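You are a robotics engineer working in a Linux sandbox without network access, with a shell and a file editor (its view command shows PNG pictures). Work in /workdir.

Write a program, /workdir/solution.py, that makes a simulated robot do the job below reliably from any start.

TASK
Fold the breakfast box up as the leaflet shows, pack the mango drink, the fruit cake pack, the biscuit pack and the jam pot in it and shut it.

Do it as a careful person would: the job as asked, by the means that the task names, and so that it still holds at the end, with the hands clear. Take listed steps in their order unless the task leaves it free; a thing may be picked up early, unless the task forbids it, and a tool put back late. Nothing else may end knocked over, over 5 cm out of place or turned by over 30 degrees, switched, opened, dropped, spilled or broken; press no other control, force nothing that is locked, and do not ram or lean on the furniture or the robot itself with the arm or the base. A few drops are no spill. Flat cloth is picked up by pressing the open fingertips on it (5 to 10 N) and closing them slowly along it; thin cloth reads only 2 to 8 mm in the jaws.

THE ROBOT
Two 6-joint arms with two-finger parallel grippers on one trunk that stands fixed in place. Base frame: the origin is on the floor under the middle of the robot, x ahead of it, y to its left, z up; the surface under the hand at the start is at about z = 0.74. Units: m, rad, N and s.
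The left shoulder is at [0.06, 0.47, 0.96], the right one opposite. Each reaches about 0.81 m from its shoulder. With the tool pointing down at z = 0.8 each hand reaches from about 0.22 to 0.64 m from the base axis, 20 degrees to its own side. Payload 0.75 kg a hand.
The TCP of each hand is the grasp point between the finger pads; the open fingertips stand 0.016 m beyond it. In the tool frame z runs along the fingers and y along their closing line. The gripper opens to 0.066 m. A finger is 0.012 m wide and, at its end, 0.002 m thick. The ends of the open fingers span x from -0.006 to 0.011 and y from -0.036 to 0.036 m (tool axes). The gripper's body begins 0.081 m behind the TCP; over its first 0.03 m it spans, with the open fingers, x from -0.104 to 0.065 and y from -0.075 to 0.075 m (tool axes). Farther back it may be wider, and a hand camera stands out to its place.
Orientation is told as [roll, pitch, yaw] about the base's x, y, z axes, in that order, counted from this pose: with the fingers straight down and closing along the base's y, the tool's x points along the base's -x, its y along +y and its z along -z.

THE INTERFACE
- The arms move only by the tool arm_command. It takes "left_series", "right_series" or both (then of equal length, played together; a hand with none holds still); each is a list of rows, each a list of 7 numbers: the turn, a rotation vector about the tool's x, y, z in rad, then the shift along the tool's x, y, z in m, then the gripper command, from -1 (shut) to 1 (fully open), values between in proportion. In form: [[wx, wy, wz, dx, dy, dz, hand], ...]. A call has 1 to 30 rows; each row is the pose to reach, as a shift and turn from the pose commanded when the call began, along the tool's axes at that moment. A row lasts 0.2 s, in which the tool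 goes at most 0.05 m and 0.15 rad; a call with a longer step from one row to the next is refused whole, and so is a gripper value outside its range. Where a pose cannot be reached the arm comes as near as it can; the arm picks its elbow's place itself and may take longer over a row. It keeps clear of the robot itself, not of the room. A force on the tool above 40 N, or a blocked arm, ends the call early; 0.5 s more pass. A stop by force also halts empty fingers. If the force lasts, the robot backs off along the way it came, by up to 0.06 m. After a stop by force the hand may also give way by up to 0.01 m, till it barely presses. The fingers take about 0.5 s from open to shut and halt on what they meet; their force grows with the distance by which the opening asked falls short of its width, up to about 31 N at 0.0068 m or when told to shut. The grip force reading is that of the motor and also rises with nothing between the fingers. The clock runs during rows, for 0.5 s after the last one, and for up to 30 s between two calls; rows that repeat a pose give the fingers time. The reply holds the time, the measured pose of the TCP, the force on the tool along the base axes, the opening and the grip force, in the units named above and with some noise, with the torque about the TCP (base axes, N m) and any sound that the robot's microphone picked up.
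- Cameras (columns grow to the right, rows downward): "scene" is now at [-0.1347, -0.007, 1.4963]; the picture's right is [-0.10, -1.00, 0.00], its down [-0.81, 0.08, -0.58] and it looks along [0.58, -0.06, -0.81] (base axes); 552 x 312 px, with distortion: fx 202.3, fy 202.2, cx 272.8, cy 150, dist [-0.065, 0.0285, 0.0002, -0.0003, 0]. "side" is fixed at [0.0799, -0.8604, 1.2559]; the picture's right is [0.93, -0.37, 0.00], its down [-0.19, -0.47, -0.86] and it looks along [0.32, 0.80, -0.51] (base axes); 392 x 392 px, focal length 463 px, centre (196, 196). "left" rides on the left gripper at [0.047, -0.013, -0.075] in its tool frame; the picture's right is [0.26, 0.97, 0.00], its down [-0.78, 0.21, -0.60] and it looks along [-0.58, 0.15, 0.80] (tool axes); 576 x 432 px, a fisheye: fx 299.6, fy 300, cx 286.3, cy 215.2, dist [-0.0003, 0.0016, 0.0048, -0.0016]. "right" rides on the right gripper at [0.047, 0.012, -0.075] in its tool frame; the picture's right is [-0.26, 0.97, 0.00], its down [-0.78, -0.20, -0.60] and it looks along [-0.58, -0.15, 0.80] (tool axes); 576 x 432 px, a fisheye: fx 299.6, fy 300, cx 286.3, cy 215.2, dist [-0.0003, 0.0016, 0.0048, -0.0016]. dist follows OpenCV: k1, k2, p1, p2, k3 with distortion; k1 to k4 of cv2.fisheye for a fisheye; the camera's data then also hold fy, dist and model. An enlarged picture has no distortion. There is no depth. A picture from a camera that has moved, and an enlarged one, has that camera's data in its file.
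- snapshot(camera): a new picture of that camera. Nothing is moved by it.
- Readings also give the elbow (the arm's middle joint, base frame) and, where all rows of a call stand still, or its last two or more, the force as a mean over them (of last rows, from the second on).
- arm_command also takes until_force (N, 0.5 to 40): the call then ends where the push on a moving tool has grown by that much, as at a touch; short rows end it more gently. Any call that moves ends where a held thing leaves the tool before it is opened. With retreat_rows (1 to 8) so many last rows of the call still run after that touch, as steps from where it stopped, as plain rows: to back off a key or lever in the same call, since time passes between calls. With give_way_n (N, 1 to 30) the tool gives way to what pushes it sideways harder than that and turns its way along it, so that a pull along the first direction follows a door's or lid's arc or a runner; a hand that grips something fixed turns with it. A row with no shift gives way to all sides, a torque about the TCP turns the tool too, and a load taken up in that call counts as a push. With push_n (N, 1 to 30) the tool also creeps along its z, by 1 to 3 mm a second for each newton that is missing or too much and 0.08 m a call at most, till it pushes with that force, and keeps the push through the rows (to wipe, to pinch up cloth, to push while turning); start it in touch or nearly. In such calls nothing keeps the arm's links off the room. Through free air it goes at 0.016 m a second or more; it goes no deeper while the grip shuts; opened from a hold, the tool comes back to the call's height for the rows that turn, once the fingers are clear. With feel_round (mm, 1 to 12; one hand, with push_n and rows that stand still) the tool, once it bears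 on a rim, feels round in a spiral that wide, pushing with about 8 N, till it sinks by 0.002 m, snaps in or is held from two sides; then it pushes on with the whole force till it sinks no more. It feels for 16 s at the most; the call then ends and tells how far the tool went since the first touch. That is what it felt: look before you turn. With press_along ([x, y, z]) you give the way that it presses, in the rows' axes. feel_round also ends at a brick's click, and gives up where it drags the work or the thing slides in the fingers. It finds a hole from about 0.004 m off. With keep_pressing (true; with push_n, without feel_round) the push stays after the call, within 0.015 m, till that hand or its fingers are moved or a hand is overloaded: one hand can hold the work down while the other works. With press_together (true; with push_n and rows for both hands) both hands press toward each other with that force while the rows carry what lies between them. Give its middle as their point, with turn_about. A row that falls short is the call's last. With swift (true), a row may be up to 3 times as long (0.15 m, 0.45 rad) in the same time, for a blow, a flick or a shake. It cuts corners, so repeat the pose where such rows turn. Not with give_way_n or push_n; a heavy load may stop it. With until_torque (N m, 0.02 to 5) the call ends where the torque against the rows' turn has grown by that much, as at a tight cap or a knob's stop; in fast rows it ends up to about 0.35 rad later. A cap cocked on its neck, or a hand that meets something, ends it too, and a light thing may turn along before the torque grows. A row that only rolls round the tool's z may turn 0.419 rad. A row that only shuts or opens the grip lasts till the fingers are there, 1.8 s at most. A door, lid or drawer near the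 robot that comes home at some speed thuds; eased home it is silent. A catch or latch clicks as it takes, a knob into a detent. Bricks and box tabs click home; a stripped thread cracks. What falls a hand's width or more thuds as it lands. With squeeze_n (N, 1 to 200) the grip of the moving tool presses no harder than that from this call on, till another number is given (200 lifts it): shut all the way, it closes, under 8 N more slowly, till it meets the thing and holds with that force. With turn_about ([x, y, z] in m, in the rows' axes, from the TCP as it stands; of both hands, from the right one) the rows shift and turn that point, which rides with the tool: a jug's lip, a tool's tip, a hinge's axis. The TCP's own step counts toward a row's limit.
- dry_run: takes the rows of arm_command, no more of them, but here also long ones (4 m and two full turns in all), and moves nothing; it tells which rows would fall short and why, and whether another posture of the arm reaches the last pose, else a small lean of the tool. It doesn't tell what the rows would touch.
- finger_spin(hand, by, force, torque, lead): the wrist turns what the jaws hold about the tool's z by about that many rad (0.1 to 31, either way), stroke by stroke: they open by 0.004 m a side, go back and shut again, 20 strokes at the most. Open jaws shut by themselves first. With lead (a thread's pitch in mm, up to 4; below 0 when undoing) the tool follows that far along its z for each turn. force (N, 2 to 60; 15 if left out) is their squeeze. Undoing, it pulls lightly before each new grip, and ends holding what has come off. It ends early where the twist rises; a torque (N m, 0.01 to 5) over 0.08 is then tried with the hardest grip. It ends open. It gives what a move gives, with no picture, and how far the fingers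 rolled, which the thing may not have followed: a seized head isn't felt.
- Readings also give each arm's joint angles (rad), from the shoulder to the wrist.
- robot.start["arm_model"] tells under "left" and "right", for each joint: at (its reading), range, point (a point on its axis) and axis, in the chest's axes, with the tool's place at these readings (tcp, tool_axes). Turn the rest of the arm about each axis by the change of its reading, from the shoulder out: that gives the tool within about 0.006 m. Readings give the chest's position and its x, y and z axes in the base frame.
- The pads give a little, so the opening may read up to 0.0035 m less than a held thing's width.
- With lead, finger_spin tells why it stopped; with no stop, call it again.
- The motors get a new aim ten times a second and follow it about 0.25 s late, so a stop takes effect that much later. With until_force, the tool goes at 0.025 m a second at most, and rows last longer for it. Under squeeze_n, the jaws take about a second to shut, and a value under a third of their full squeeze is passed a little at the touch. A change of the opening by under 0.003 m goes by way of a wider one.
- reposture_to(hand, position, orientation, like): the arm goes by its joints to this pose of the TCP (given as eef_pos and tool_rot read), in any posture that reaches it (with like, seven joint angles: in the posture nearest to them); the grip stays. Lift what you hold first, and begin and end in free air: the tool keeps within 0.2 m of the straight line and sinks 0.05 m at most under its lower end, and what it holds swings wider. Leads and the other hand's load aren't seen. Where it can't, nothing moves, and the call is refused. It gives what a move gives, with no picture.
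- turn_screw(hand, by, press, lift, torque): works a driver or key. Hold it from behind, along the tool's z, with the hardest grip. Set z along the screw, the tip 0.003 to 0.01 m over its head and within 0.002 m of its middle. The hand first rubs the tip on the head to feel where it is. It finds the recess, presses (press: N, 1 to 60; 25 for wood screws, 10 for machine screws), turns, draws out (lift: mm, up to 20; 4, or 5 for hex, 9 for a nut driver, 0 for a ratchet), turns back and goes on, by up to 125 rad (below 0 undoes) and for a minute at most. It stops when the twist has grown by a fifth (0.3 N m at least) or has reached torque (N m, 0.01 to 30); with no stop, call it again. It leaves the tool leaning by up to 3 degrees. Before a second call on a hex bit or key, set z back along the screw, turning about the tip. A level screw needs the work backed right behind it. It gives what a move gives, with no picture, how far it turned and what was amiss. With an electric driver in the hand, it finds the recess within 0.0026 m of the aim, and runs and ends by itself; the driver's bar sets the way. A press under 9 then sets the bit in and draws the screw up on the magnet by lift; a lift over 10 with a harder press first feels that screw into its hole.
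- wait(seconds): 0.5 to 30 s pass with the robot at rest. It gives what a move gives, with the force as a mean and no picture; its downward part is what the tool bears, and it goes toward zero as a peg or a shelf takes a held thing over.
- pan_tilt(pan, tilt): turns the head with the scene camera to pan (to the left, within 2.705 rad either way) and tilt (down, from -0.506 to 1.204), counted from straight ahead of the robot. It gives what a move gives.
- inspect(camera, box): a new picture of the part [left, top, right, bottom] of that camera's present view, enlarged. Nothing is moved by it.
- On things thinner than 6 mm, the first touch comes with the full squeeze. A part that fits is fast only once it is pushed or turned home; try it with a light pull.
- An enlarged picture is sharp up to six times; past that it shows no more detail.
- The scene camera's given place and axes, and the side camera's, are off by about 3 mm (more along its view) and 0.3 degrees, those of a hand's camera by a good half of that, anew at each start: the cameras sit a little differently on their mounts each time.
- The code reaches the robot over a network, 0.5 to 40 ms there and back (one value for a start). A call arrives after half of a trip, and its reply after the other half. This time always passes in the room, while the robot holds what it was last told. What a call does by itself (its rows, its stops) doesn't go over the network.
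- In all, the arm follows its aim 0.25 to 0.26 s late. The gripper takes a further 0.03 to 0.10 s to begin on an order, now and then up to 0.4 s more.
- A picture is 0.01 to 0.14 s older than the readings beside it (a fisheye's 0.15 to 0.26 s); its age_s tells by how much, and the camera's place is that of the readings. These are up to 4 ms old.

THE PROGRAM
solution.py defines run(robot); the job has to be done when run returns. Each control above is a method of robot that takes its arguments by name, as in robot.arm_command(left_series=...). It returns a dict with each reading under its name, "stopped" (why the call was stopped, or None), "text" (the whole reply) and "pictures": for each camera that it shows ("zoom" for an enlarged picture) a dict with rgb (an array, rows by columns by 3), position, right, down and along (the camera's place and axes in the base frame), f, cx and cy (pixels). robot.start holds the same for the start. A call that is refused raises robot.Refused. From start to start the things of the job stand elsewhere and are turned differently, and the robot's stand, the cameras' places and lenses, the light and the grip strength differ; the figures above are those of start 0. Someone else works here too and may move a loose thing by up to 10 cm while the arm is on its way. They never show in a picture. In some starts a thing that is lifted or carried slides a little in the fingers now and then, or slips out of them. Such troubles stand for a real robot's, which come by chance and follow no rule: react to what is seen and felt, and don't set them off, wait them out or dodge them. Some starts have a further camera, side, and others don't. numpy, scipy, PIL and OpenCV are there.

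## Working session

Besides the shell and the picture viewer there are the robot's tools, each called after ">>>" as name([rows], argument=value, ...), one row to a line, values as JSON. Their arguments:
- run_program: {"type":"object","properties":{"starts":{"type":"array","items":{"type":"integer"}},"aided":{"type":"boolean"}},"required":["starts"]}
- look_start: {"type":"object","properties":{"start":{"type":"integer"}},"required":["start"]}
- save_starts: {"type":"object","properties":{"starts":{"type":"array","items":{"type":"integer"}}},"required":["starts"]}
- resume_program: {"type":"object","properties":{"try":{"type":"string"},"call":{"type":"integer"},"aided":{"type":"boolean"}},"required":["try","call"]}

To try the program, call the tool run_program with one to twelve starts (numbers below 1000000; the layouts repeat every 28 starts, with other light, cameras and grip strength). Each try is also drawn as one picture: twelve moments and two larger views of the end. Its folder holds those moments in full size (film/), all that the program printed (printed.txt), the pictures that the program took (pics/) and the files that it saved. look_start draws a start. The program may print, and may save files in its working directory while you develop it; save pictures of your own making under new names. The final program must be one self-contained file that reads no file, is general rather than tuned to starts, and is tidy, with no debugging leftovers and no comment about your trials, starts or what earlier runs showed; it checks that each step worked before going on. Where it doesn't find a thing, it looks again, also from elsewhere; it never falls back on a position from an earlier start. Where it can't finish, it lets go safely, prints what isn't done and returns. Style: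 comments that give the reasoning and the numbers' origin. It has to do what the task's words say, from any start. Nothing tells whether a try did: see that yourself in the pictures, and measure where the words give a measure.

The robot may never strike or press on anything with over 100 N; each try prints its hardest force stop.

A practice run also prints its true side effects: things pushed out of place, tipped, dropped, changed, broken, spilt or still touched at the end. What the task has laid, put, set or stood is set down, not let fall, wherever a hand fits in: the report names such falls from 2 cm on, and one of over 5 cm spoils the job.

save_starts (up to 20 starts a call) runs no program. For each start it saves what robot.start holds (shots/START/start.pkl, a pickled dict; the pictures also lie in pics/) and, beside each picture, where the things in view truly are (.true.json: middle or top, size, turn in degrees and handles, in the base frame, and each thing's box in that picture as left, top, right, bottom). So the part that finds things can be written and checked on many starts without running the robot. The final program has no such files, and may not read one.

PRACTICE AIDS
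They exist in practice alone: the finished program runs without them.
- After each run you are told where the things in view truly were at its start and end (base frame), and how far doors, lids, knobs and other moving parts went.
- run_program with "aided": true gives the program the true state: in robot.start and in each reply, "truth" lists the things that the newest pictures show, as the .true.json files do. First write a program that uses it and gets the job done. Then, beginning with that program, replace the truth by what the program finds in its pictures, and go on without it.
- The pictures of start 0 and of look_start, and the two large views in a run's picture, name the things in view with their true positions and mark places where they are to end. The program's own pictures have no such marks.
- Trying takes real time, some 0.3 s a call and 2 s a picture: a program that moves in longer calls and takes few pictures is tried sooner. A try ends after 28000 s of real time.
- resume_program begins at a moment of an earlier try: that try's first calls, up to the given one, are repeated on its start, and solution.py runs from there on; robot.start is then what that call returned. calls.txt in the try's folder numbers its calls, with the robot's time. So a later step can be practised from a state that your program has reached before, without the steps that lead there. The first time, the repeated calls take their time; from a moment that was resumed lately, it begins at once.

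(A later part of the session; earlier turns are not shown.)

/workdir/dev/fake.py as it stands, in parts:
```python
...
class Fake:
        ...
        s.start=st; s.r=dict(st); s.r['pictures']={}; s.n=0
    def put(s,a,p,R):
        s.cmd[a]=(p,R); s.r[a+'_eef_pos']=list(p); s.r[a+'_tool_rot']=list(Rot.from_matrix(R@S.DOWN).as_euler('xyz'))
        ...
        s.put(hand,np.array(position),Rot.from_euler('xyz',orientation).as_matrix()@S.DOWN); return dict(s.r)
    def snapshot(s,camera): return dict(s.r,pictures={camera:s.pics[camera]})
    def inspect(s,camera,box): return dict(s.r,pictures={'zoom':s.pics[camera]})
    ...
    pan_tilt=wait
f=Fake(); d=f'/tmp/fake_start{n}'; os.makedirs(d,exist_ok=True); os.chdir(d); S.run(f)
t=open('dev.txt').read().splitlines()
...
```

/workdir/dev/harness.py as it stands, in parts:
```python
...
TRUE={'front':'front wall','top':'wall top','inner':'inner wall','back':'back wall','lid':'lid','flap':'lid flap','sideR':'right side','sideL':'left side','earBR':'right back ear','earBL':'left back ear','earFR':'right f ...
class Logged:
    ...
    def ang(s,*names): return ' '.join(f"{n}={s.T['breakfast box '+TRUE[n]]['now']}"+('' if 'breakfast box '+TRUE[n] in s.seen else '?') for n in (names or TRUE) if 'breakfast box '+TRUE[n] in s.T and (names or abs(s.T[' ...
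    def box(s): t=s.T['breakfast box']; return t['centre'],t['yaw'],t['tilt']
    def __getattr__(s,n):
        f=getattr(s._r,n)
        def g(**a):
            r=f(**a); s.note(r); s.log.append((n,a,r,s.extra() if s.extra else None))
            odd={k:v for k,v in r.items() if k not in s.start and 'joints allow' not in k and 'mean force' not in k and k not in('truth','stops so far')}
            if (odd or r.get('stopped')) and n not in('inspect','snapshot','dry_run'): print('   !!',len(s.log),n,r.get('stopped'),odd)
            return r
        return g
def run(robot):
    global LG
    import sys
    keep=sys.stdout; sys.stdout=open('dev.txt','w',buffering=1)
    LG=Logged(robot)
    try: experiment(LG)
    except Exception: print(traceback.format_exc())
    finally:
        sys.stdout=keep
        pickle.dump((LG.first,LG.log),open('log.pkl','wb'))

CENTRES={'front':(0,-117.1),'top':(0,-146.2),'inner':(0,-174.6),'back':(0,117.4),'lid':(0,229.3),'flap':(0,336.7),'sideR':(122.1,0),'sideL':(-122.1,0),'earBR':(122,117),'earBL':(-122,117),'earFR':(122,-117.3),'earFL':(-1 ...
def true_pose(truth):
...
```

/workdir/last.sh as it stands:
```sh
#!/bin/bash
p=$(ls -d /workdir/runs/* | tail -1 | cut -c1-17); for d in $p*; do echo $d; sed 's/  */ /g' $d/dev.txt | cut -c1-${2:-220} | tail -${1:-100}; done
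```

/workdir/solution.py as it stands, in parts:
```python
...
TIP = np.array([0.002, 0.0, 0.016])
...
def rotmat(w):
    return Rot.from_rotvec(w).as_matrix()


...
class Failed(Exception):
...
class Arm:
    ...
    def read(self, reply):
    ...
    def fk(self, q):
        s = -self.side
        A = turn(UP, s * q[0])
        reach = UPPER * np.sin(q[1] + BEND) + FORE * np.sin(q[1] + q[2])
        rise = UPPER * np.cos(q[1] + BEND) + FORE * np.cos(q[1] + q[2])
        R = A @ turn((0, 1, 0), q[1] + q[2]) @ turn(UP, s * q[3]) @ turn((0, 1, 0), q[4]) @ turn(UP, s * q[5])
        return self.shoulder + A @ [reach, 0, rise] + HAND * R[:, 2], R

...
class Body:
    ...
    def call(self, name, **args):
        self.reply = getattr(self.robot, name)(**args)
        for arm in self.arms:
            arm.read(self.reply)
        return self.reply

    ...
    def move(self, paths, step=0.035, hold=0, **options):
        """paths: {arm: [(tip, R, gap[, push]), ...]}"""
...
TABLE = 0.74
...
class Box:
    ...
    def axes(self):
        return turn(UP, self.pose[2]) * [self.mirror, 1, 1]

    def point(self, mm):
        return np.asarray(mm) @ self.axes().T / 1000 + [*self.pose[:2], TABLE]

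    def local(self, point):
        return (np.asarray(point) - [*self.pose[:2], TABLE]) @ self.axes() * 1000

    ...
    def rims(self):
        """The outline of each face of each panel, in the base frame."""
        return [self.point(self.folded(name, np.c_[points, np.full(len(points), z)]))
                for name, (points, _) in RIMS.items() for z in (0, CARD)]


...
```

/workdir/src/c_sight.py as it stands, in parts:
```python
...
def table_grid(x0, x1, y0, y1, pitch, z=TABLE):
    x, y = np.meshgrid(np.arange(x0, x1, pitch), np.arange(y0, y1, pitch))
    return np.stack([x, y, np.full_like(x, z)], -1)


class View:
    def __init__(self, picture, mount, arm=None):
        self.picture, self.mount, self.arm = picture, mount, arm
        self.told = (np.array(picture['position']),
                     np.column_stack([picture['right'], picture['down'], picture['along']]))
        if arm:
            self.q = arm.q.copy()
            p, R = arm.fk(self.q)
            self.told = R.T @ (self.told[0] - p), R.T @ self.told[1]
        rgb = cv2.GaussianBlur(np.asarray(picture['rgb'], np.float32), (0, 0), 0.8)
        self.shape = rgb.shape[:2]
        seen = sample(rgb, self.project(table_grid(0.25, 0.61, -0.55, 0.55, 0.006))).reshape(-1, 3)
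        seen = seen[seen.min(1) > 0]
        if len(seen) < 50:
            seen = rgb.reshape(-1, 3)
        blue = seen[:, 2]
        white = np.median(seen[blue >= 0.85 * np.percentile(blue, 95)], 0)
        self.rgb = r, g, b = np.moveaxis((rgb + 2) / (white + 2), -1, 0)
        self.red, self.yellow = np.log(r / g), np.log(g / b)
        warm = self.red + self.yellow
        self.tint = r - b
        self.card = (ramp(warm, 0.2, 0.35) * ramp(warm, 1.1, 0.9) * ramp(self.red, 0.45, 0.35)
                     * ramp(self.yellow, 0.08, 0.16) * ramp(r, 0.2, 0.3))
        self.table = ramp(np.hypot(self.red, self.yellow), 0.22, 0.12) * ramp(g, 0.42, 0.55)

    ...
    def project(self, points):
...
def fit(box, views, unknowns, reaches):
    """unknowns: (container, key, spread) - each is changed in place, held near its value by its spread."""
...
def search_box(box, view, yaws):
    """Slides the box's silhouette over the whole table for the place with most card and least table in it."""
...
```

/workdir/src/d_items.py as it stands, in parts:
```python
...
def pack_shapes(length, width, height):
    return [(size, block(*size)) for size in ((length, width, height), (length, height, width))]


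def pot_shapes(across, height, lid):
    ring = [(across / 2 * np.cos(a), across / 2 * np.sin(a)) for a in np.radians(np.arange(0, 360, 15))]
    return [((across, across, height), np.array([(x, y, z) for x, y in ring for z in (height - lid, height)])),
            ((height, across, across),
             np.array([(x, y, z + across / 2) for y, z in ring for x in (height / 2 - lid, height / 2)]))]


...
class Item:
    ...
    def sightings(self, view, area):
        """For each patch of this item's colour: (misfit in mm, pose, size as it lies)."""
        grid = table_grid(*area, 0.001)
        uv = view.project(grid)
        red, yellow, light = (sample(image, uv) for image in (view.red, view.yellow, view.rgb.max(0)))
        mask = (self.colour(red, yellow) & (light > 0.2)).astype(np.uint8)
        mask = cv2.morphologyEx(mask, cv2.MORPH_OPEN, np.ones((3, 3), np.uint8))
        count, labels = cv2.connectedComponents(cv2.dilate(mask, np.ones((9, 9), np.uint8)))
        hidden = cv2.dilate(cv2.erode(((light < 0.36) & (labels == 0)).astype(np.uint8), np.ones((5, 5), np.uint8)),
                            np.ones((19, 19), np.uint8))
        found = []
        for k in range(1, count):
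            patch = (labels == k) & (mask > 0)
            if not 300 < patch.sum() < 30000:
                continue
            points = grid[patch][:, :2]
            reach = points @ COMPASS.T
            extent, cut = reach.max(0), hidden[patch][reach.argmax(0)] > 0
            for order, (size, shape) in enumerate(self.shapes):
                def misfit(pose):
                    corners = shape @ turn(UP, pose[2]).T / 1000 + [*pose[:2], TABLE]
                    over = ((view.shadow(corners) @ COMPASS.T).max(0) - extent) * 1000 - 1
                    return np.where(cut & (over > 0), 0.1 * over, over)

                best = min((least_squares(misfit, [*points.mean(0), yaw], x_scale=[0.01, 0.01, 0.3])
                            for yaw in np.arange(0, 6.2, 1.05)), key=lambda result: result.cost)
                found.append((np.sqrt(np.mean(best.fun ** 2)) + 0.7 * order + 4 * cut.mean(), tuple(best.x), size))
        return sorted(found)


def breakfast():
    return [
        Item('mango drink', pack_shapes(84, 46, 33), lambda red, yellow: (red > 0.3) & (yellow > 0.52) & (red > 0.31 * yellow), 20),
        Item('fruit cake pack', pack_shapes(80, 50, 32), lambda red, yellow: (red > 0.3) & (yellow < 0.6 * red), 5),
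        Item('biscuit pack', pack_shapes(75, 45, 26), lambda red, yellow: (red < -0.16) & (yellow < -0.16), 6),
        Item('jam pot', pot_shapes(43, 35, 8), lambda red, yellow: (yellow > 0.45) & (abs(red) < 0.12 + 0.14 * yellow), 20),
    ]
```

```bash
cd /workdir && python3 - <<'EOF'
s=open('src/d_items.py').read()
s=s.replace("""            for order, (size, shape) in enumerate(self.shapes):
""","""            pixel = 1000 * np.linalg.norm(grid[patch].mean(0) - view.pose()[0]) / view.picture['f']
            for order, (size, shape) in enumerate(self.shapes):
""")
s=s.replace("""- extent) * 1000 - 1
                    return np.where(cut & (over > 0), 0.1 * over, over)
""","""- extent) * 1000 + pose[3] * pixel
                    return np.r_[np.where(cut & (over > 0), 0.1 * over, over), 4 * (pose[3] - 1.3)]
""")
s=s.replace("[*points.mean(0), yaw], x_scale=[0.01, 0.01, 0.3])","[*points.mean(0), yaw, 1], x_scale=[0.01, 0.01, 0.3, 1], ftol=1e-4)")
s=s.replace("tuple(best.x)","tuple(best.x[:3])")
open('src/d_items.py','w').write(s)
EOF
cat > src/e_job.py <<'EOF'


def hand(heading, lean_x=0.0, lean_y=0.0):
    """Tool axes: fingers down, the camera's side toward heading, the wrist leant toward x and y (all in degrees)."""
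    c, s = np.cos(np.radians(heading)), np.sin(np.radians(heading))
    return rotmat(np.radians([-lean_y, lean_x, 0])) @ np.array([[c, s, 0], [s, -c, 0], [0, 0, -1]])


OPEN = 66.0
SCENE_SPREAD = [0.003, 0.003, 0.005, 0.005, 0.005, 0.005]
MOUNT_SPREAD = [0.0017, 0.0017, 0.0025, 0.003, 0.003, 0.003]
JOINT_SPREAD = [0.012, 0.008, 0.012, 0.025, 0.03, 0.05]


class Bench(Body):
    def __init__(self, robot):
        super().__init__(robot)
        self.box = Box()
        self.items = breakfast()
        self.mounts = {name: np.zeros(6) for name in ('scene', 'left', 'right')}
        self.scene = None
        self.fore, self.rear = self.arms

    def free(self, arm, x, y, z, heading=180, lean_x=0, lean_y=0, gap=OPEN):
        """A waypoint in the base frame, given for the left arm and mirrored for the right one."""
        s = arm.side
        return np.array([x, y * s, z]), hand(heading * s, lean_x, lean_y * s), gap / 1000

    def at(self, mm, R, gap=0.0, spot=(0, 0, 0), push=(0, 0, 0)):
        """A waypoint in the box's frame for a spot of the hand (tool axes, from between the fingertips)."""
        B = self.box.axes()
        return self.box.point(mm - R @ spot), B @ R * [1, self.box.mirror, 1], gap / 1000, B @ push

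    def where(self, arm, spot=(0, 0, 0)):
        return self.box.local(arm.tip + arm.R @ np.multiply(spot, [1, self.box.mirror, 1]) / 1000)

    def raised(self, arm, z):
        tip, R = arm.aim
        return np.array([*tip[:2], max(tip[2], TABLE + z / 1000)]), R, arm.gap

    def park(self, *arms):
        self.move({arm: [self.raised(arm, 100), self.free(arm, 0.33, 0.50, 0.93)] for arm in arms or self.arms})

    def hand_view(self, arm):
        return View(self.call('snapshot', camera=arm.name)['pictures'][arm.name], self.mounts[arm.name], arm)

    def head_view(self, points):
        uv = self.scene.project(points)
        limit = np.array(self.scene.shape[::-1]) - 1.0
        frame = np.r_[np.clip(uv.min(0) - 8, 0, limit - 20), np.clip(uv.max(0) + 8, 20, limit)]
        return View(self.call('inspect', camera='scene', box=frame.tolist())['pictures']['zoom'], self.mounts['scene'])

    def box_view(self):
        return self.head_view(np.concatenate(self.box.rims()))

    def look_around(self):
        self.scene = View(self.call('snapshot', camera='scene')['pictures']['scene'], self.mounts['scene'])
        return self.scene

    def box_unknowns(self):
        return [(self.box.pose, k, spread) for k, spread in enumerate((0.03, 0.03, 0.15))]

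    def find_blank(self):
        self.park()
        self.call('pan_tilt', pan=0.0, tilt=0.95)
        self.call('wait', seconds=0.5)
        self.box.pose[:] = 0.4, 0, 0
        if search_box(self.box, self.look_around(), np.radians(np.arange(0, 360, 6))) < 0.5:
            raise Failed('the flat box is not to be seen')
        fit(self.box, [self.scene], self.box_unknowns(), (6, 4, 3))
        if np.cos(self.box.pose[2]) > 0:
            self.box.mirror, self.fore, self.rear = -1, self.right, self.left

    def calibrate(self):
        views = [self.box_view()]
        for pose in ((0.47, 0.25, 0.87, 110, 15, 0), (0.42, 0.17, 0.85, 90, 0, 20), (0.34, 0.19, 0.86, 100, -8, -12),
                     (0.33, 0.14, 0.85, 175, -12, 5), (0.43, 0.15, 0.87, 235, 5, 12)):
            self.move({arm: [self.free(arm, *pose)] for arm in self.arms}, hold=2)
            views += [self.hand_view(arm) for arm in self.arms]
        views.append(self.box_view())
        unknowns = self.box_unknowns() + [(self.mounts['scene'], k, s) for k, s in enumerate(SCENE_SPREAD)]
        for arm in self.arms:
            unknowns += [(arm.offset, k, s) for k, s in enumerate(JOINT_SPREAD)]
            unknowns += [(self.mounts[arm.name], k, s) for k, s in enumerate(MOUNT_SPREAD)]
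        count, error = fit(self.box, views, unknowns, (45, 45, 30, 20, 12, 8, 6, 5, 5))
        print('calibrated', count, error, [fit(self.box, [v], [(self.box.pose, 0, 1e-9)], (5,)) for v in views])
        for arm in self.arms:
            arm.read(self.reply)
            p, R = arm.fk(arm.aim_q + arm.offset)
            arm.aim = p + R @ TIP, R

    def locate(self, *arms, creases=()):
        views = [self.box_view()] + [self.hand_view(arm) for arm in arms]
        unknowns = self.box_unknowns()
        fit(self.box, views[:1], unknowns, (14, 8))
        unknowns += [(self.box.angles, name, 15.0) for name in creases]
        count, error = fit(self.box, views, unknowns, (20, 12, 8, 5, 5))
        return count, error
EOF
cat > dev/ex.py <<'EOF'

def true_pose(truth):
    T={t['name']:t for t in truth}; b=T['breakfast box']; A=[0j]; Bp=[complex(*b['centre'][:2])]
    for k,c in (('front',-91.5j),('back',91.5j),('sideR',96.5),('sideL',-96.5)):
        if 'breakfast box '+TRUE[k] in T: A.append(c); Bp.append(complex(*T['breakfast box '+TRUE[k]]['pivot'][:2]))
    if all(abs(T.get('breakfast box '+n,{'now':9})['now'])<2 for n in('lid','back wall')):
        for k,c in (('lid',142.7j),('flap',315.6j),('wingR',92+229.4j),('wingL',-92+229.4j)):
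            if 'breakfast box '+TRUE[k] in T: A.append(c); Bp.append(complex(*T['breakfast box '+TRUE[k]]['pivot'][:2]))
    A=np.array(A)/1000; Bp=np.array(Bp)
    z=np.sum((Bp-Bp.mean())*np.conj(A-A.mean()))+.003*np.exp(1j*np.radians(b['yaw'])); z/=abs(z); c=Bp.mean()-z*A.mean()
    return c.real,c.imag,float(np.angle(z))
def err(j):
    if 'breakfast box' not in LG.T: return ''
    d=j.box.pose-true_pose([LG.T[n] for n in LG.seen|{'breakfast box'}]); d[2]=(d[2]+np.pi)%(2*np.pi)-np.pi
    return 'err'+str(np.round(d*[1000,1000,57.3],1))+(f" tilt {LG.box()[2]}" if LG.box()[2] else '')
def show(j,arm=None,tag='',spot=(0,0,0)):
    print(tag,len(LG.log),j.reply['time_s'],*((arm.name[0],np.round(j.where(arm,spot),1),'F',np.round(arm.force@j.box.axes()),round(arm.opening*1000,1)) if arm else ()),LG.ang(),err(j))
def mark(j,tag):
    """a moment to resume from"""
    pickle.dump(({k:v for k,v in j.__dict__.items() if k!='robot'},LG.T,len(LG.log)),open(tag+'.pkl','wb')); print('MARK',tag,len(LG.log),j.reply['time_s'],LG.ang(),err(j))
def restore(cls,robot,src,tag):
    d,T,n=pickle.load(open(f'/workdir/runs/{src}/{tag}.pkl','rb')); j=cls.__new__(cls); j.__dict__.update(d); j.robot=robot
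    robot.T={**T,**robot.T}; robot.log=[None]*n
    if hasattr(robot._r,'fake'): robot._r.fake(j)
    return j
EOF
python3 - <<'EOF'
s=open('/workdir/dev/harness.py').read()
s=s[:s.index('CENTRES=')]
s=s.replace("    keep=sys.stdout;","""    import types
    m=sys.modules['sol']=types.ModuleType('sol')
    for k,v in list(globals().items()):
        if isinstance(v,(type,types.FunctionType)) and getattr(v,'__module__','')==Arm.__init__.__module__: v.__module__='sol'; setattr(m,k,v)
    keep=sys.stdout;""")
s=s.replace("def __getattr__(s,n):\n","def __getattr__(s,n):\n        if n.startswith('__'): raise AttributeError(n)\n")
open('/workdir/dev/harness.py','w').write(s)
s=open('/workdir/dev/ex.py').read().replace("if hasattr(robot._r,'fake'):","if type(robot._r).__name__=='Fake':")
open('/workdir/dev/ex.py','w').write(s)
s=open('/workdir/src/d_items.py').read()
s=s[:s.index('def breakfast')]+'''def orange(red, yellow):
    return (red > 0.3) & (yellow > 0.52) & (red > 0.31 * yellow)


def wine(red, yellow):
    return (red > 0.3) & (yellow < 0.6 * red)


def blue(red, yellow):
    return (red < -0.16) & (yellow < -0.16)


def gold(red, yellow):
    return (yellow > 0.45) & (abs(red) < 0.12 + 0.14 * yellow)


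def breakfast():
    return [Item('mango drink', pack_shapes(84, 46, 33), orange, 20),
            Item('fruit cake pack', pack_shapes(80, 50, 32), wine, 5),
            Item('biscuit pack', pack_shapes(75, 45, 26), blue, 6),
            Item('jam pot', pot_shapes(43, 35, 8), gold, 20)]
'''
open('/workdir/src/d_items.py','w').write(s)
s=open('/workdir/src/c_sight.py').read().replace("""        blue = seen[:, 2]
        white = np.median(seen[blue >= 0.85 * np.percentile(blue, 95)], 0)""","""        white = np.median(seen[seen[:, 2] >= 0.85 * np.percentile(seen[:, 2], 95)], 0)""")
open('/workdir/src/c_sight.py','w').write(s)
s=open('/workdir/dev/fake.py').read()
s=s.replace("    def put(s","    def fake(s,j):\n        s.cmd={a.name:a.cmd for a in j.arms}; s.r=dict(j.reply)\n    def put(s")
s=s.replace("f=Fake();","S.fit=lambda *a:(999,.1)\nf=Fake();")
open('/workdir/dev/fake.py','w').write(s)
EOF
cat > mk.sh <<'EOF'
#!/bin/bash
cd /workdir; cat src/*.py dev/harness.py dev/ex.py "$@" > solution.py
EOF
cat > dev/e9.py <<'EOF'
def experiment(robot):
    j=Bench(robot); j.find_blank(); print(err(j)); j.calibrate(); print(err(j),[np.round(a.offset*1000) for a in j.arms],[np.round(m*1000,1) for m in j.mounts.values()])
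    mark(j,'cal')
    for pose in ((.40,.2,.80,90,0,0),(.38,.15,.80,180,0,0),(.5,.2,.80,90,20,15)):
        j.move({a:[j.free(a,*pose)] for a in j.arms},hold=2)
        for a in j.arms:
            v=j.hand_view(a); p=j.box.pose.copy(); q=fit(j.box,[v],j.box_unknowns(),(12,8,5)); print(' heldout',a.name[0],q[0],round(q[1],2),np.round((j.box.pose-p)*[1000,1000,57.3],1),end=''); j.box.pose[:]=p
        print()
    for a,y in ((j.fore,-80),(j.rear,260)):
        for h,l in ((0,0),(np.sign(y)*90,np.sign(y)*8)):
            R=hand(h,0,l); j.move({a:[j.at((0,y,z),R) for z in (40,12,5,2,-2)]}); print(' touch',np.round(j.where(a),1),a.force[2],end=''); j.move({a:[j.raised(a,50)]})
        j.park(a)
    print()
    for s in (1,-1):
        area=(.2,.68,*sorted((.12*s,.68*s))); v=j.head_view(table_grid(*area,.02).reshape(-1,3))
        for it in j.items[::s][:2]:
            c,p,size=it.sightings(v,area)[0]; e=LG.T[it.name]; a=j.arms[s<0]
            print(it.name[:4],round(c,1),np.round((np.array(p[:2])-e['centre'][:2])*1000,1),round((np.degrees(p[2])-e['yaw']+90)%180-90),size,end=' | ')
            j.move({a:[j.free(a,p[0]-.02,abs(p[1]),.84)]},hold=2); f=it.sightings(j.hand_view(a),(p[0]-.15,p[0]+.15,p[1]-.15,p[1]+.15)); e=LG.T[it.name]
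            for c,p,size in f[:2]: print(round(c,1),np.round((np.array(p[:2])-e['centre'][:2])*1000,1),round((np.degrees(p[2])-e['yaw']+90)%180-90),size,end='; ')
            print()
EOF
sed -i "s/print('calibrated', count, error, .*/print('calibrated', count, round(error, 2), [round(fit(self.box, [v], [(self.box.pose, 0, 1e-9)], (5,))[1], 2) for v in views])/" src/e_job.py
./mk.sh dev/e9.py && for s in 7 2 14; do python3 dev/fake.py $s | cut -c1-900; done
```

```text
7 | sim time | 67.8 | lines | 12
2 | sim time | 69.0 | lines | 12
14 | sim time | 69.7 | lines | 12
```

>>> run_program(starts=[7,2,15], aided=true)

```text
start 7: the program ran to its end; ended at 5 s after 4 calls; force stops 0; side effects: none; picture: runs/020_start7/film.png
truly, at the start (base frame, m): breakfast box middle [0.462, 0.07, 0.741], turned -175.0 degrees; mango drink middle [0.319, 0.318, 0.756], turned 78.0 degrees; breakfast box inside top [0.462, 0.068, 0.743], turned -175.0 degrees; fruit cake pack middle [0.329, 0.442, 0.756], turned -48.0 degrees; biscuit pack middle [0.327, -0.371, 0.753], turned -134.0 degrees; jam pot middle [0.445, -0.479, 0.757], turned 174.0 degrees; breakfast box inner wall middle [0.446, 0.244, 0.741], turned to -0.0 degrees (shut 90.0, open 0.0); breakfast box wall top middle [0.448, 0.215, 0.741], turned to -0.0 degrees (shut 90.0, open 0.0); breakfast box front wall middle [0.451, 0.187, 0.741], turned to -0.0 degrees (shut 90.0, open 0.0); breakfast box right lid wing middle [0.373, -0.172, 0.741], turned to 0.0 degrees (shut 90.0, open 0.0); breakfast box right back ear middle [0.352, -0.058, 0.741], turned to 0.0 degrees (shut 90.0, open 0.0); breakfast box right front ear middle [0.329, 0.175, 0.741], turned to -0.0 degrees (shut 90.0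, open 0.0); breakfast box left front ear middle [0.572, 0.198, 0.741], turned to -0.0 degrees (shut 90.0, open 0.0); breakfast box lid middle [0.484, -0.158, 0.741], turned to 0.0 degrees (shut 90.0, open 0.0); breakfast box back wall middle [0.473, -0.047, 0.741], turned to -0.0 degrees (shut 90.0, open 0.0); breakfast box right side middle [0.341, 0.058, 0.741], turned to 0.0 degrees (shut 90.0, open 0.0)
truly, at the end (base frame, m): breakfast box middle [0.462, 0.07, 0.741], turned -175.0 degrees; mango drink middle [0.319, 0.318, 0.756], turned 78.0 degrees; breakfast box inside top [0.462, 0.068, 0.743], turned -175.0 degrees; fruit cake pack middle [0.329, 0.442, 0.756], turned -48.0 degrees; biscuit pack middle [0.327, -0.371, 0.753], turned -134.0 degrees; jam pot middle [0.445, -0.479, 0.757], turned 174.0 degrees; breakfast box inner wall middle [0.446, 0.244, 0.741], turned to -0.0 degrees (shut 90.0, open 0.0); breakfast box lid flap middle [0.494, -0.265, 0.741], turned to 0.0 degrees (shut 90.0, open 0.0); breakfast box wall top middle [0.448, 0.215, 0.741], turned to -0.0 degrees (shut 90.0, open 0.0); breakfast box right front ear middle [0.329, 0.175, 0.741], turned to -0.0 degrees (shut 90.0, open 0.0); breakfast box right lid wing middle [0.373, -0.172, 0.741], turned to 0.0 degrees (shut 90.0, open 0.0); breakfast box front wall middle [0.451, 0.187, 0.741], turned to -0.0 degrees (shut 90.0, open 0.0); breakfast box lid middle [0.484, -0.158, 0.741], turned to 0.0 degrees (shut 90.0, open 0.0); breakfast box left front ear middle [0.572, 0.198, 0.741], turned to -0.0 degrees (shut 90.0, open 0.0)
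truly, parts that move: breakfast box inner wall turns from 90 (shut) to 0 (open) degrees: -0 at the start, -0 to -0 on the way, -0 at the end; breakfast box wall top turns from 90 (shut) to 0 (open) degrees: -0 at the start, -0 to -0 on the way, -0 at the end; breakfast box front wall turns from 90 (shut) to 0 (open) degrees: -0 at the start, -0 to -0 on the way, -0 at the end; breakfast box right lid wing turns from 90 (shut) to 0 (open) degrees: 0 at the start, 0 to 0 on the way, 0 at the end; breakfast box right back ear turns from 90 (shut) to 0 (open) degrees: 0 at the start, 0 to 0 on the way, 0 at the end; breakfast box right front ear turns from 90 (shut) to 0 (open) degrees: -0 at the start, -0 to -0 on the way, -0 at the end; breakfast box left front ear turns from 90 (shut) to 0 (open) degrees: -0 at the start, -0 to -0 on the way, -0 at the end; breakfast box lid turns from 90 (shut) to 0 (open) degrees: 0 at the start, 0 to 0 on the way, 0 at the end

start 2: the program ran to its end; ended at 5 s after 4 calls; force stops 0; side effects: none; picture: runs/020_start2/film.png
truly, at the start (base frame, m): breakfast box middle [0.413, 0.019, 0.741], turned -1.0 degrees; mango drink middle [0.386, 0.488, 0.756], turned 24.0 degrees; breakfast box inside top [0.413, 0.021, 0.743], turned -1.0 degrees; fruit cake pack middle [0.501, 0.425, 0.756], turned 179.0 degrees; biscuit pack middle [0.343, -0.496, 0.753], turned -93.0 degrees; jam pot middle [0.547, -0.24, 0.757], turned 94.0 degrees; breakfast box left front ear middle [0.289, -0.096, 0.741], turned to -0.0 degrees (shut 90.0, open 0.0); breakfast box wall top middle [0.411, -0.127, 0.741], turned to -0.0 degrees (shut 90.0, open 0.0); breakfast box inner wall middle [0.41, -0.155, 0.741],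 turned to -0.0 degrees (shut 90.0, open 0.0); breakfast box front wall middle [0.411, -0.098, 0.741], turned to -0.0 degrees (shut 90.0, open 0.0); breakfast box left back ear middle [0.293, 0.138, 0.741], turned to 0.0 degrees (shut 90.0, open 0.0); breakfast box left side middle [0.291, 0.021, 0.741], turned to -0.0 degrees (shut 90.0, open 0.0); breakfast box back wall middle [0.415, 0.137, 0.741], turned to -0.0 degrees (shut 90.0, open 0.0); breakfast box left lid wing middle [0.305, 0.254, 0.741], turned to 0.0 degrees (shut 90.0, open 0.0); breakfast box lid middle [0.417, 0.249, 0.741], turned to 0.0 degrees (shut 90.0, open 0.0); breakfast box right front ear middle [0.533, -0.1, 0.741], turned to -0.0 degrees (shut 90.0, open 0.0)
truly, at the end (base frame, m): breakfast box middle [0.413, 0.019, 0.741], turned -1.0 degrees; mango drink middle [0.386, 0.488, 0.756], turned 24.0 degrees; breakfast box inside top [0.413, 0.021, 0.743], turned -1.0 degrees; fruit cake pack middle [0.501, 0.425, 0.756], turned 179.0 degrees; biscuit pack middle [0.343, -0.496, 0.753], turned -93.0 degrees; jam pot middle [0.547, -0.24, 0.757], turned 94.0 degrees; breakfast box lid flap middle [0.418, 0.356, 0.741], turned to 0.0 degrees (shut 90.0, open 0.0); breakfast box left lid wing middle [0.305, 0.254, 0.741], turned to 0.0 degrees (shut 90.0, open 0.0); breakfast box lid middle [0.417, 0.249, 0.741], turned to 0.0 degrees (shut 90.0, open 0.0); breakfast box right lid wing middle [0.529, 0.25, 0.741], turned to 0.0 degrees (shut 90.0, open 0.0); breakfast box inner wall middle [0.41, -0.155, 0.741], turned to -0.0 degrees (shut 90.0, open 0.0); breakfast box left back ear middle [0.293, 0.138, 0.741], turned to 0.0 degrees (shut 90.0, open 0.0); breakfast box back wall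 middle [0.415, 0.137, 0.741], turned to -0.0 degrees (shut 90.0, open 0.0); breakfast box wall top middle [0.411, -0.127, 0.741], turned to -0.0 degrees (shut 90.0, open 0.0)
truly, parts that move: breakfast box left front ear turns from 90 (shut) to 0 (open) degrees: -0 at the start, -0 to -0 on the way, -0 at the end; breakfast box wall top turns from 90 (shut) to 0 (open) degrees: -0 at the start, -0 to -0 on the way, -0 at the end; breakfast box inner wall turns from 90 (shut) to 0 (open) degrees: -0 at the start, -0 to -0 on the way, -0 at the end; breakfast box front wall turns from 90 (shut) to 0 (open) degrees: -0 at the start, -0 to -0 on the way, -0 at the end; breakfast box left back ear turns from 90 (shut) to 0 (open) degrees: 0 at the start, 0 to 0 on the way, 0 at the end; breakfast box left side turns from 90 (shut) to 0 (open) degrees: -0 at the start, -0 to -0 on the way, -0 at the end; breakfast box back wall turns from 90 (shut) to 0 (open) degrees: -0 at the start, -0 to -0 on the way, -0 at the end; breakfast box left lid wing turns from 90 (shut) to 0 (open) degrees: 0 at the start, 0 to 0 on the way, 0 at the end

start 15: the program ran to its end; ended at 6 s after 4 calls; force stops 0; side effects: none; picture: runs/020_start15/film.png
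truly, at the start (base frame, m): breakfast box middle [0.315, 0.034, 0.741], turned -159.0 degrees; mango drink middle [0.241, 0.41, 0.756], turned 175.0 degrees; breakfast box inside top [0.315, 0.032, 0.743], turned -159.0 degrees; fruit cake pack middle [0.473, 0.421, 0.756], turned -8.0 degrees; biscuit pack middle [0.294, -0.471, 0.753], turned 100.0 degrees; jam pot middle [0.318, -0.35, 0.757], turned -151.0 degrees; breakfast box right back ear middle [0.242, -0.119, 0.741], turned to 0.0 degrees (shut 90.0, open 0.0); breakfast box back wall middle [0.356, -0.076, 0.741], turned to -0.0 degrees (shut 90.0, open 0.0); breakfast box front wall middle [0.273, 0.144, 0.741], turned to -0.0 degrees (shut 90.0, open 0.0); breakfast box wall top middle [0.263, 0.171, 0.741], turned to -0.0 degrees (shut 90.0, open 0.0); breakfast box right side middle [0.2, -0.009, 0.741], turned to 0.0 degrees (shut 90.0, open 0.0); breakfast box inner wall middle [0.252, 0.197, 0.741], turned to -0.0 degrees (shut 90.0, open 0.0); breakfast box left front ear middle [0.387, 0.187, 0.741], turned to -0.0 degrees (shut 90.0, open 0.0); breakfast box right lid wing middle [0.293, -0.223, 0.741], turned to 0.0 degrees (shut 90.0, open 0.0); breakfast box lid middle [0.396, -0.18, 0.741], turned to 0.0 degrees (shut 90.0, open 0.0); breakfast box left side middle [0.429, 0.077, 0.741], turned to 0.0 degrees (shut 90.0, open 0.0)
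truly, at the end (base frame, m): breakfast box middle [0.315, 0.034, 0.741], turned -159.0 degrees; mango drink middle [0.241, 0.41, 0.756], turned 175.0 degrees; breakfast box inside top [0.315, 0.032, 0.743], turned -159.0 degrees; fruit cake pack middle [0.473, 0.421, 0.756], turned -8.0 degrees; biscuit pack middle [0.294, -0.471, 0.753], turned 100.0 degrees; jam pot middle [0.318, -0.35, 0.757], turned -151.0 degrees; breakfast box lid flap middle [0.434, -0.281, 0.741], turned to 0.0 degrees (shut 90.0, open 0.0); breakfast box right lid wing middle [0.293, -0.223, 0.741], turned to 0.0 degrees (shut 90.0, open 0.0); breakfast box inner wall middle [0.252, 0.197, 0.741], turned to -0.0 degrees (shut 90.0, open 0.0); breakfast box left front ear middle [0.387, 0.187, 0.741], turned to -0.0 degrees (shut 90.0, open 0.0); breakfast box lid middle [0.396, -0.18, 0.741], turned to 0.0 degrees (shut 90.0, open 0.0); breakfast box wall top middle [0.263, 0.171, 0.741], turned to -0.0 degrees (shut 90.0, open 0.0); breakfast box front wall middle [0.273, 0.144, 0.741], turned to -0.0 degrees (shut 90.0, open 0.0); breakfast box right back ear middle [0.242, -0.119, 0.741], turned to 0.0 degrees (shut 90.0, open 0.0); breakfast box left lid wing middle [0.502, -0.144, 0.741], turned to 0.0 degrees (shut 90.0, open 0.0)
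truly, parts that move: breakfast box right back ear turns from 90 (shut) to 0 (open) degrees: 0 at the start, 0 to 0 on the way, 0 at the end; breakfast box back wall turns from 90 (shut) to 0 (open) degrees: -0 at the start, -0 to -0 on the way, -0 at the end; breakfast box front wall turns from 90 (shut) to 0 (open) degrees: -0 at the start, -0 to -0 on the way, -0 at the end; breakfast box wall top turns from 90 (shut) to 0 (open) degrees: -0 at the start, -0 to -0 on the way, -0 at the end; breakfast box right side turns from 90 (shut) to 0 (open) degrees: 0 at the start, 0 to 0 on the way, 0 at the end; breakfast box inner wall turns from 90 (shut) to 0 (open) degrees: -0 at the start, -0 to -0 on the way, -0 at the end; breakfast box left front ear turns from 90 (shut) to 0 (open) degrees: -0 at the start, -0 to -0 on the way, -0 at the end; breakfast box right lid wing turns from 90 (shut) to 0 (open) degrees: 0 at the start, 0 to 0 on the way, 0 at the end
```

```bash
cd /workdir && ./last.sh 30 330
```

```text
/workdir/runs/020_start15
Traceback (most recent call last):
 File "solution.py", line 619, in run
 try: experiment(LG)
 ~~~~~~~~~~^^^^
 File "solution.py", line 651, in experiment
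 j=Bench(robot); j.find_blank(); print(err(j)); j.calibrate(); print(err(j),[np.round(a.offset*1000) for a in j.arms],[np.round(m*1000,1) for m in j.mounts.values()])
 ~~~~~~~~~~~~^^
 File "solution.py", line 556, in find_blank
 if search_box(self.box, self.look_around(), np.radians(np.arange(0, 360, 6))) < 0.5:
 ~~~~~~~~~~~~~~~~^^
 File "solution.py", line 545, in look_around
 self.scene = View(self.call('snapshot', camera='scene')['pictures']['scene'], self.mounts['scene'])
 ~~~~~~~~~^^^^^^^^^^^^^^^^^^^^^^^^^^^^
 File "solution.py", line 116, in call
 arm.read(self.reply)
 ~~~~~~~~^^^^^^^^^^^^
 File "solution.py", line 62, in read
 self.q = self.ik(np.array(reply[n + '_eef_pos']),
 ~~~~~^^^^^^^^^^^^^^^^
KeyError: 'left_eef_pos'

/workdir/runs/020_start2
Traceback (most recent call last):
 File "solution.py", line 619, in run
 try: experiment(LG)
 ~~~~~~~~~~^^^^
 File "solution.py", line 651, in experiment
 j=Bench(robot); j.find_blank(); print(err(j)); j.calibrate(); print(err(j),[np.round(a.offset*1000) for a in j.arms],[np.round(m*1000,1) for m in j.mounts.values()])
 ~~~~~~~~~~~~^^
 File "solution.py", line 556, in find_blank
 if search_box(self.box, self.look_around(), np.radians(np.arange(0, 360, 6))) < 0.5:
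 ~~~~~~~~~~~~~~~~^^
 File "solution.py", line 545, in look_around
 self.scene = View(self.call('snapshot', camera='scene')['pictures']['scene'], self.mounts['scene'])
 ~~~~~~~~~^^^^^^^^^^^^^^^^^^^^^^^^^^^^
 File "solution.py", line 116, in call
 arm.read(self.reply)
 ~~~~~~~~^^^^^^^^^^^^
 File "solution.py", line 62, in read
 self.q = self.ik(np.array(reply[n + '_eef_pos']),
 ~~~~~^^^^^^^^^^^^^^^^
KeyError: 'left_eef_pos'

/workdir/runs/020_start7
Traceback (most recent call last):
 File "solution.py", line 619, in run
 try: experiment(LG)
 ~~~~~~~~~~^^^^
 File "solution.py", line 651, in experiment
 j=Bench(robot); j.find_blank(); print(err(j)); j.calibrate(); print(err(j),[np.round(a.offset*1000) for a in j.arms],[np.round(m*1000,1) for m in j.mounts.values()])
 ~~~~~~~~~~~~^^
 File "solution.py", line 556, in find_blank
 if search_box(self.box, self.look_around(), np.radians(np.arange(0, 360, 6))) < 0.5:
 ~~~~~~~~~~~~~~~~^^
 File "solution.py", line 545, in look_around
 self.scene = View(self.call('snapshot', camera='scene')['pictures']['scene'], self.mounts['scene'])
 ~~~~~~~~~^^^^^^^^^^^^^^^^^^^^^^^^^^^^
 File "solution.py", line 116, in call
 arm.read(self.reply)
 ~~~~~~~~^^^^^^^^^^^^
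 File "solution.py", line 62, in read
 self.q = self.ik(np.array(reply[n + '_eef_pos']),
 ~~~~~^^^^^^^^^^^^^^^^
KeyError: 'left_eef_pos'
```

```bash
cd /workdir && python3 - <<'EOF'
import pickle
st,log=pickle.load(open('runs/020_start7/log.pkl','rb'))
for l in log[1:]: print(l[0],[k for k in l[2] if 'right' not in k])
s=open('src/e_job.py').read()
s=s.replace("self.call('snapshot', camera=","self.robot.snapshot(camera=").replace("self.call('inspect', camera=","self.robot.inspect(camera=")
open('src/e_job.py','w').write(s)
s=open('dev/fake.py').read().replace("dict(s.r,pictures=","dict(pictures=")
open('dev/fake.py','w').write(s)
EOF
./mk.sh dev/e9.py && python3 dev/fake.py 7
```

```text
pan_tilt ['stopped', 'text', 'time_s', 'left_eef_pos', 'left_tool_rot', 'left_contact_force', 'left_torque', 'left_finger_gap', 'left_finger_force', 'left_joint angles', 'left_elbow', 'chest position', 'chest axes', 'head pan, tilt', 'truth', 'pictures']
wait ['stopped', 'text', 'time_s', 'left_eef_pos', 'left_tool_rot', 'left_contact_force', 'left_mean force', 'left_torque', 'left_finger_gap', 'left_finger_force', 'left_joint angles', 'left_elbow', 'chest position', 'chest axes', 'head pan, tilt', 'truth', 'pictures']
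snapshot ['stopped', 'text', 'taken', 'truth', 'pictures']
7 | sim time | 67.8 | lines | 12
```

>>> run_program(starts=[2], aided=true)

```text
start 2: the program ran to its end; ended at 76 s after 51 calls; force stops 0; side effects: none; picture: runs/021_start2/film.png
truly, at the start (base frame, m): breakfast box middle [0.413, 0.019, 0.741], turned -1.0 degrees; mango drink middle [0.386, 0.488, 0.756], turned 24.0 degrees; breakfast box inside top [0.413, 0.021, 0.743], turned -1.0 degrees; fruit cake pack middle [0.501, 0.425, 0.756], turned 179.0 degrees; biscuit pack middle [0.343, -0.496, 0.753], turned -93.0 degrees; jam pot middle [0.547, -0.24, 0.757], turned 94.0 degrees; breakfast box left front ear middle [0.289, -0.096, 0.741], turned to -0.0 degrees (shut 90.0, open 0.0); breakfast box wall top middle [0.411, -0.127, 0.741], turned to -0.0 degrees (shut 90.0, open 0.0); breakfast box inner wall middle [0.41, -0.155, 0.741], turned to -0.0 degrees (shut 90.0, open 0.0); breakfast box front wall middle [0.411, -0.098, 0.741], turned to -0.0 degrees (shut 90.0, open 0.0); breakfast box left back ear middle [0.293, 0.138, 0.741], turned to 0.0 degrees (shut 90.0, open 0.0); breakfast box left side middle [0.291, 0.021, 0.741], turned to -0.0 degrees (shut 90.0, open 0.0); breakfast box back wall middle [0.415, 0.137, 0.741], turned to -0.0 degrees (shut 90.0, open 0.0); breakfast box left lid wing middle [0.305, 0.254, 0.741], turned to 0.0 degrees (shut 90.0, open 0.0); breakfast box lid middle [0.417, 0.249, 0.741], turned to 0.0 degrees (shut 90.0, open 0.0); breakfast box right front ear middle [0.533, -0.1, 0.741], turned to -0.0 degrees (shut 90.0, open 0.0)
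truly, at the end (base frame, m): breakfast box middle [0.415, 0.02, 0.742], turned -1.0 degrees; mango drink middle [0.386, 0.488, 0.756], turned 24.0 degrees; breakfast box inside top [0.415, 0.022, 0.743], turned -1.0 degrees; fruit cake pack middle [0.501, 0.425, 0.756], turned 179.0 degrees; biscuit pack middle [0.343, -0.496, 0.753], turned -93.0 degrees; jam pot middle [0.547, -0.24, 0.757], turned 94.0 degrees; breakfast box lid flap middle [0.42, 0.357, 0.742], turned to 0.1 degrees (shut 90.0, open 0.0); breakfast box right lid wing middle [0.53, 0.251, 0.742], turned to 0.1 degrees (shut 90.0, open 0.0); breakfast box lid middle [0.418, 0.249, 0.741], turned to 0.0 degrees (shut 90.0, open 0.0); breakfast box left lid wing middle [0.306, 0.254, 0.742], turned to 0.1 degrees (shut 90.0, open 0.0); breakfast box back wall middle [0.416, 0.137, 0.742], turned to -0.0 degrees (shut 90.0, open 0.0); breakfast box right back ear middle [0.538, 0.135, 0.742], turned to -0.0 degrees (shut 90.0, open 0.0); breakfast box left back ear middle [0.294, 0.138, 0.742], turned to 0.0 degrees (shut 90.0, open 0.0); breakfast box inner wall middle [0.412, -0.155, 0.742], turned to -0.0 degrees (shut 90.0, open 0.0); breakfast box wall top middle [0.413, -0.126, 0.742], turned to -0.0 degrees (shut 90.0, open 0.0); breakfast box left front ear middle [0.291, -0.096, 0.742], turned to 0.0 degrees (shut 90.0, open 0.0)
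truly, parts that move: breakfast box left front ear turns from 90 (shut) to 0 (open) degrees: -0 at the start, -0 to -0 on the way, 0 at the end; breakfast box wall top turns from 90 (shut) to 0 (open) degrees: -0 at the start, -0 to -0 on the way, -0 at the end; breakfast box inner wall turns from 90 (shut) to 0 (open) degrees: -0 at the start, -0 to -0 on the way, -0 at the end; breakfast box front wall turns from 90 (shut) to 0 (open) degrees: -0 at the start, -0 to -0 on the way, 0 at the end; breakfast box left back ear turns from 90 (shut) to 0 (open) degrees: 0 at the start, 0 to 0 on the way, 0 at the end; breakfast box left side turns from 90 (shut) to 0 (open) degrees: -0 at the start, -0 to -0 on the way, 0 at the end; breakfast box back wall turns from 90 (shut) to 0 (open) degrees: -0 at the start, -0 to -0 on the way, -0 at the end; breakfast box left lid wing turns from 90 (shut) to 0 (open) degrees: 0 at the start, 0 to 0.1 on the way, 0.1 at the end
```

```bash
cd /workdir && ./last.sh 30 330
```

```text
/workdir/runs/021_start2
err[-5.9 -1.7 0. ]
calibrated 1338 0.22 [0.13, 0.3, 0.18, 0.18, 0.33, 0.82, 0.17, 0.4, 0.22, 0.23, 0.24, 0.15]
err[10.4 -4.6 0.1] [array([ -2., -6., -5., 33., -42., 90.]), array([-21., 2., -1., 33., -34., 33.])] [array([ 0.1, -3.6, 7.5, 10.1, 2.2, 1.3]), array([-0.4, 0.5, 2.8, -0.6, -1.7, -1.6]), array([-0.4, -1.2, 1.4, -2.5, -1.5, -0.9])]
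MARK cal 21 20.3 err[10.4 -4.6 0.1]
 heldout l 99 0.41 [0.5 2.3 0.1] heldout r 145 0.18 [-0.7 0.3 -0.1]
 heldout l 82 0.46 [0.7 0.4 0.4] heldout r 59 0.21 [-0.5 0. -0. ]
 heldout l 99 0.37 [-0.9 -0. -0.1] heldout r 164 0.22 [0.8 0.5 0. ]
 touch [ 1.8 -79.5 2.6] 8.5 touch [ 0.6 -81.6 3.4] 10.1 touch [ -0.4 258.6 5. ] 16.2 touch [ -2.6 258.8 5.9] 18.6
mang 2.8 [ 9.4 -7.8] -1 (84, 46, 33) | 3.1 [13.4 -4. ] 0 (84, 46, 33); 5.7 [ 7.9 -5.7] 0 (84, 33, 46); 
frui 2.2 [ 9.5 -7.2] -1 (80, 50, 32) | 2.3 [12.7 -5.8] 1 (80, 50, 32); 6.1 [ 5.2 -6.9] -2 (80, 32, 50); 
jam 1.8 [ 8.3 -2.4] -87 (43, 43, 35) | 1.7 [ 8.8 -4.2] 34 (43, 43, 35); 5.1 [25.8 -7.2] 76 (35, 43, 43); 
bisc 2.5 [10.9 -1.1] -1 (75, 45, 26) | 3.0 [ 6.7 -1.7] 0 (75, 45, 26); 4.3 [ 1.3 -0.5] -1 (75, 26, 45); 
```

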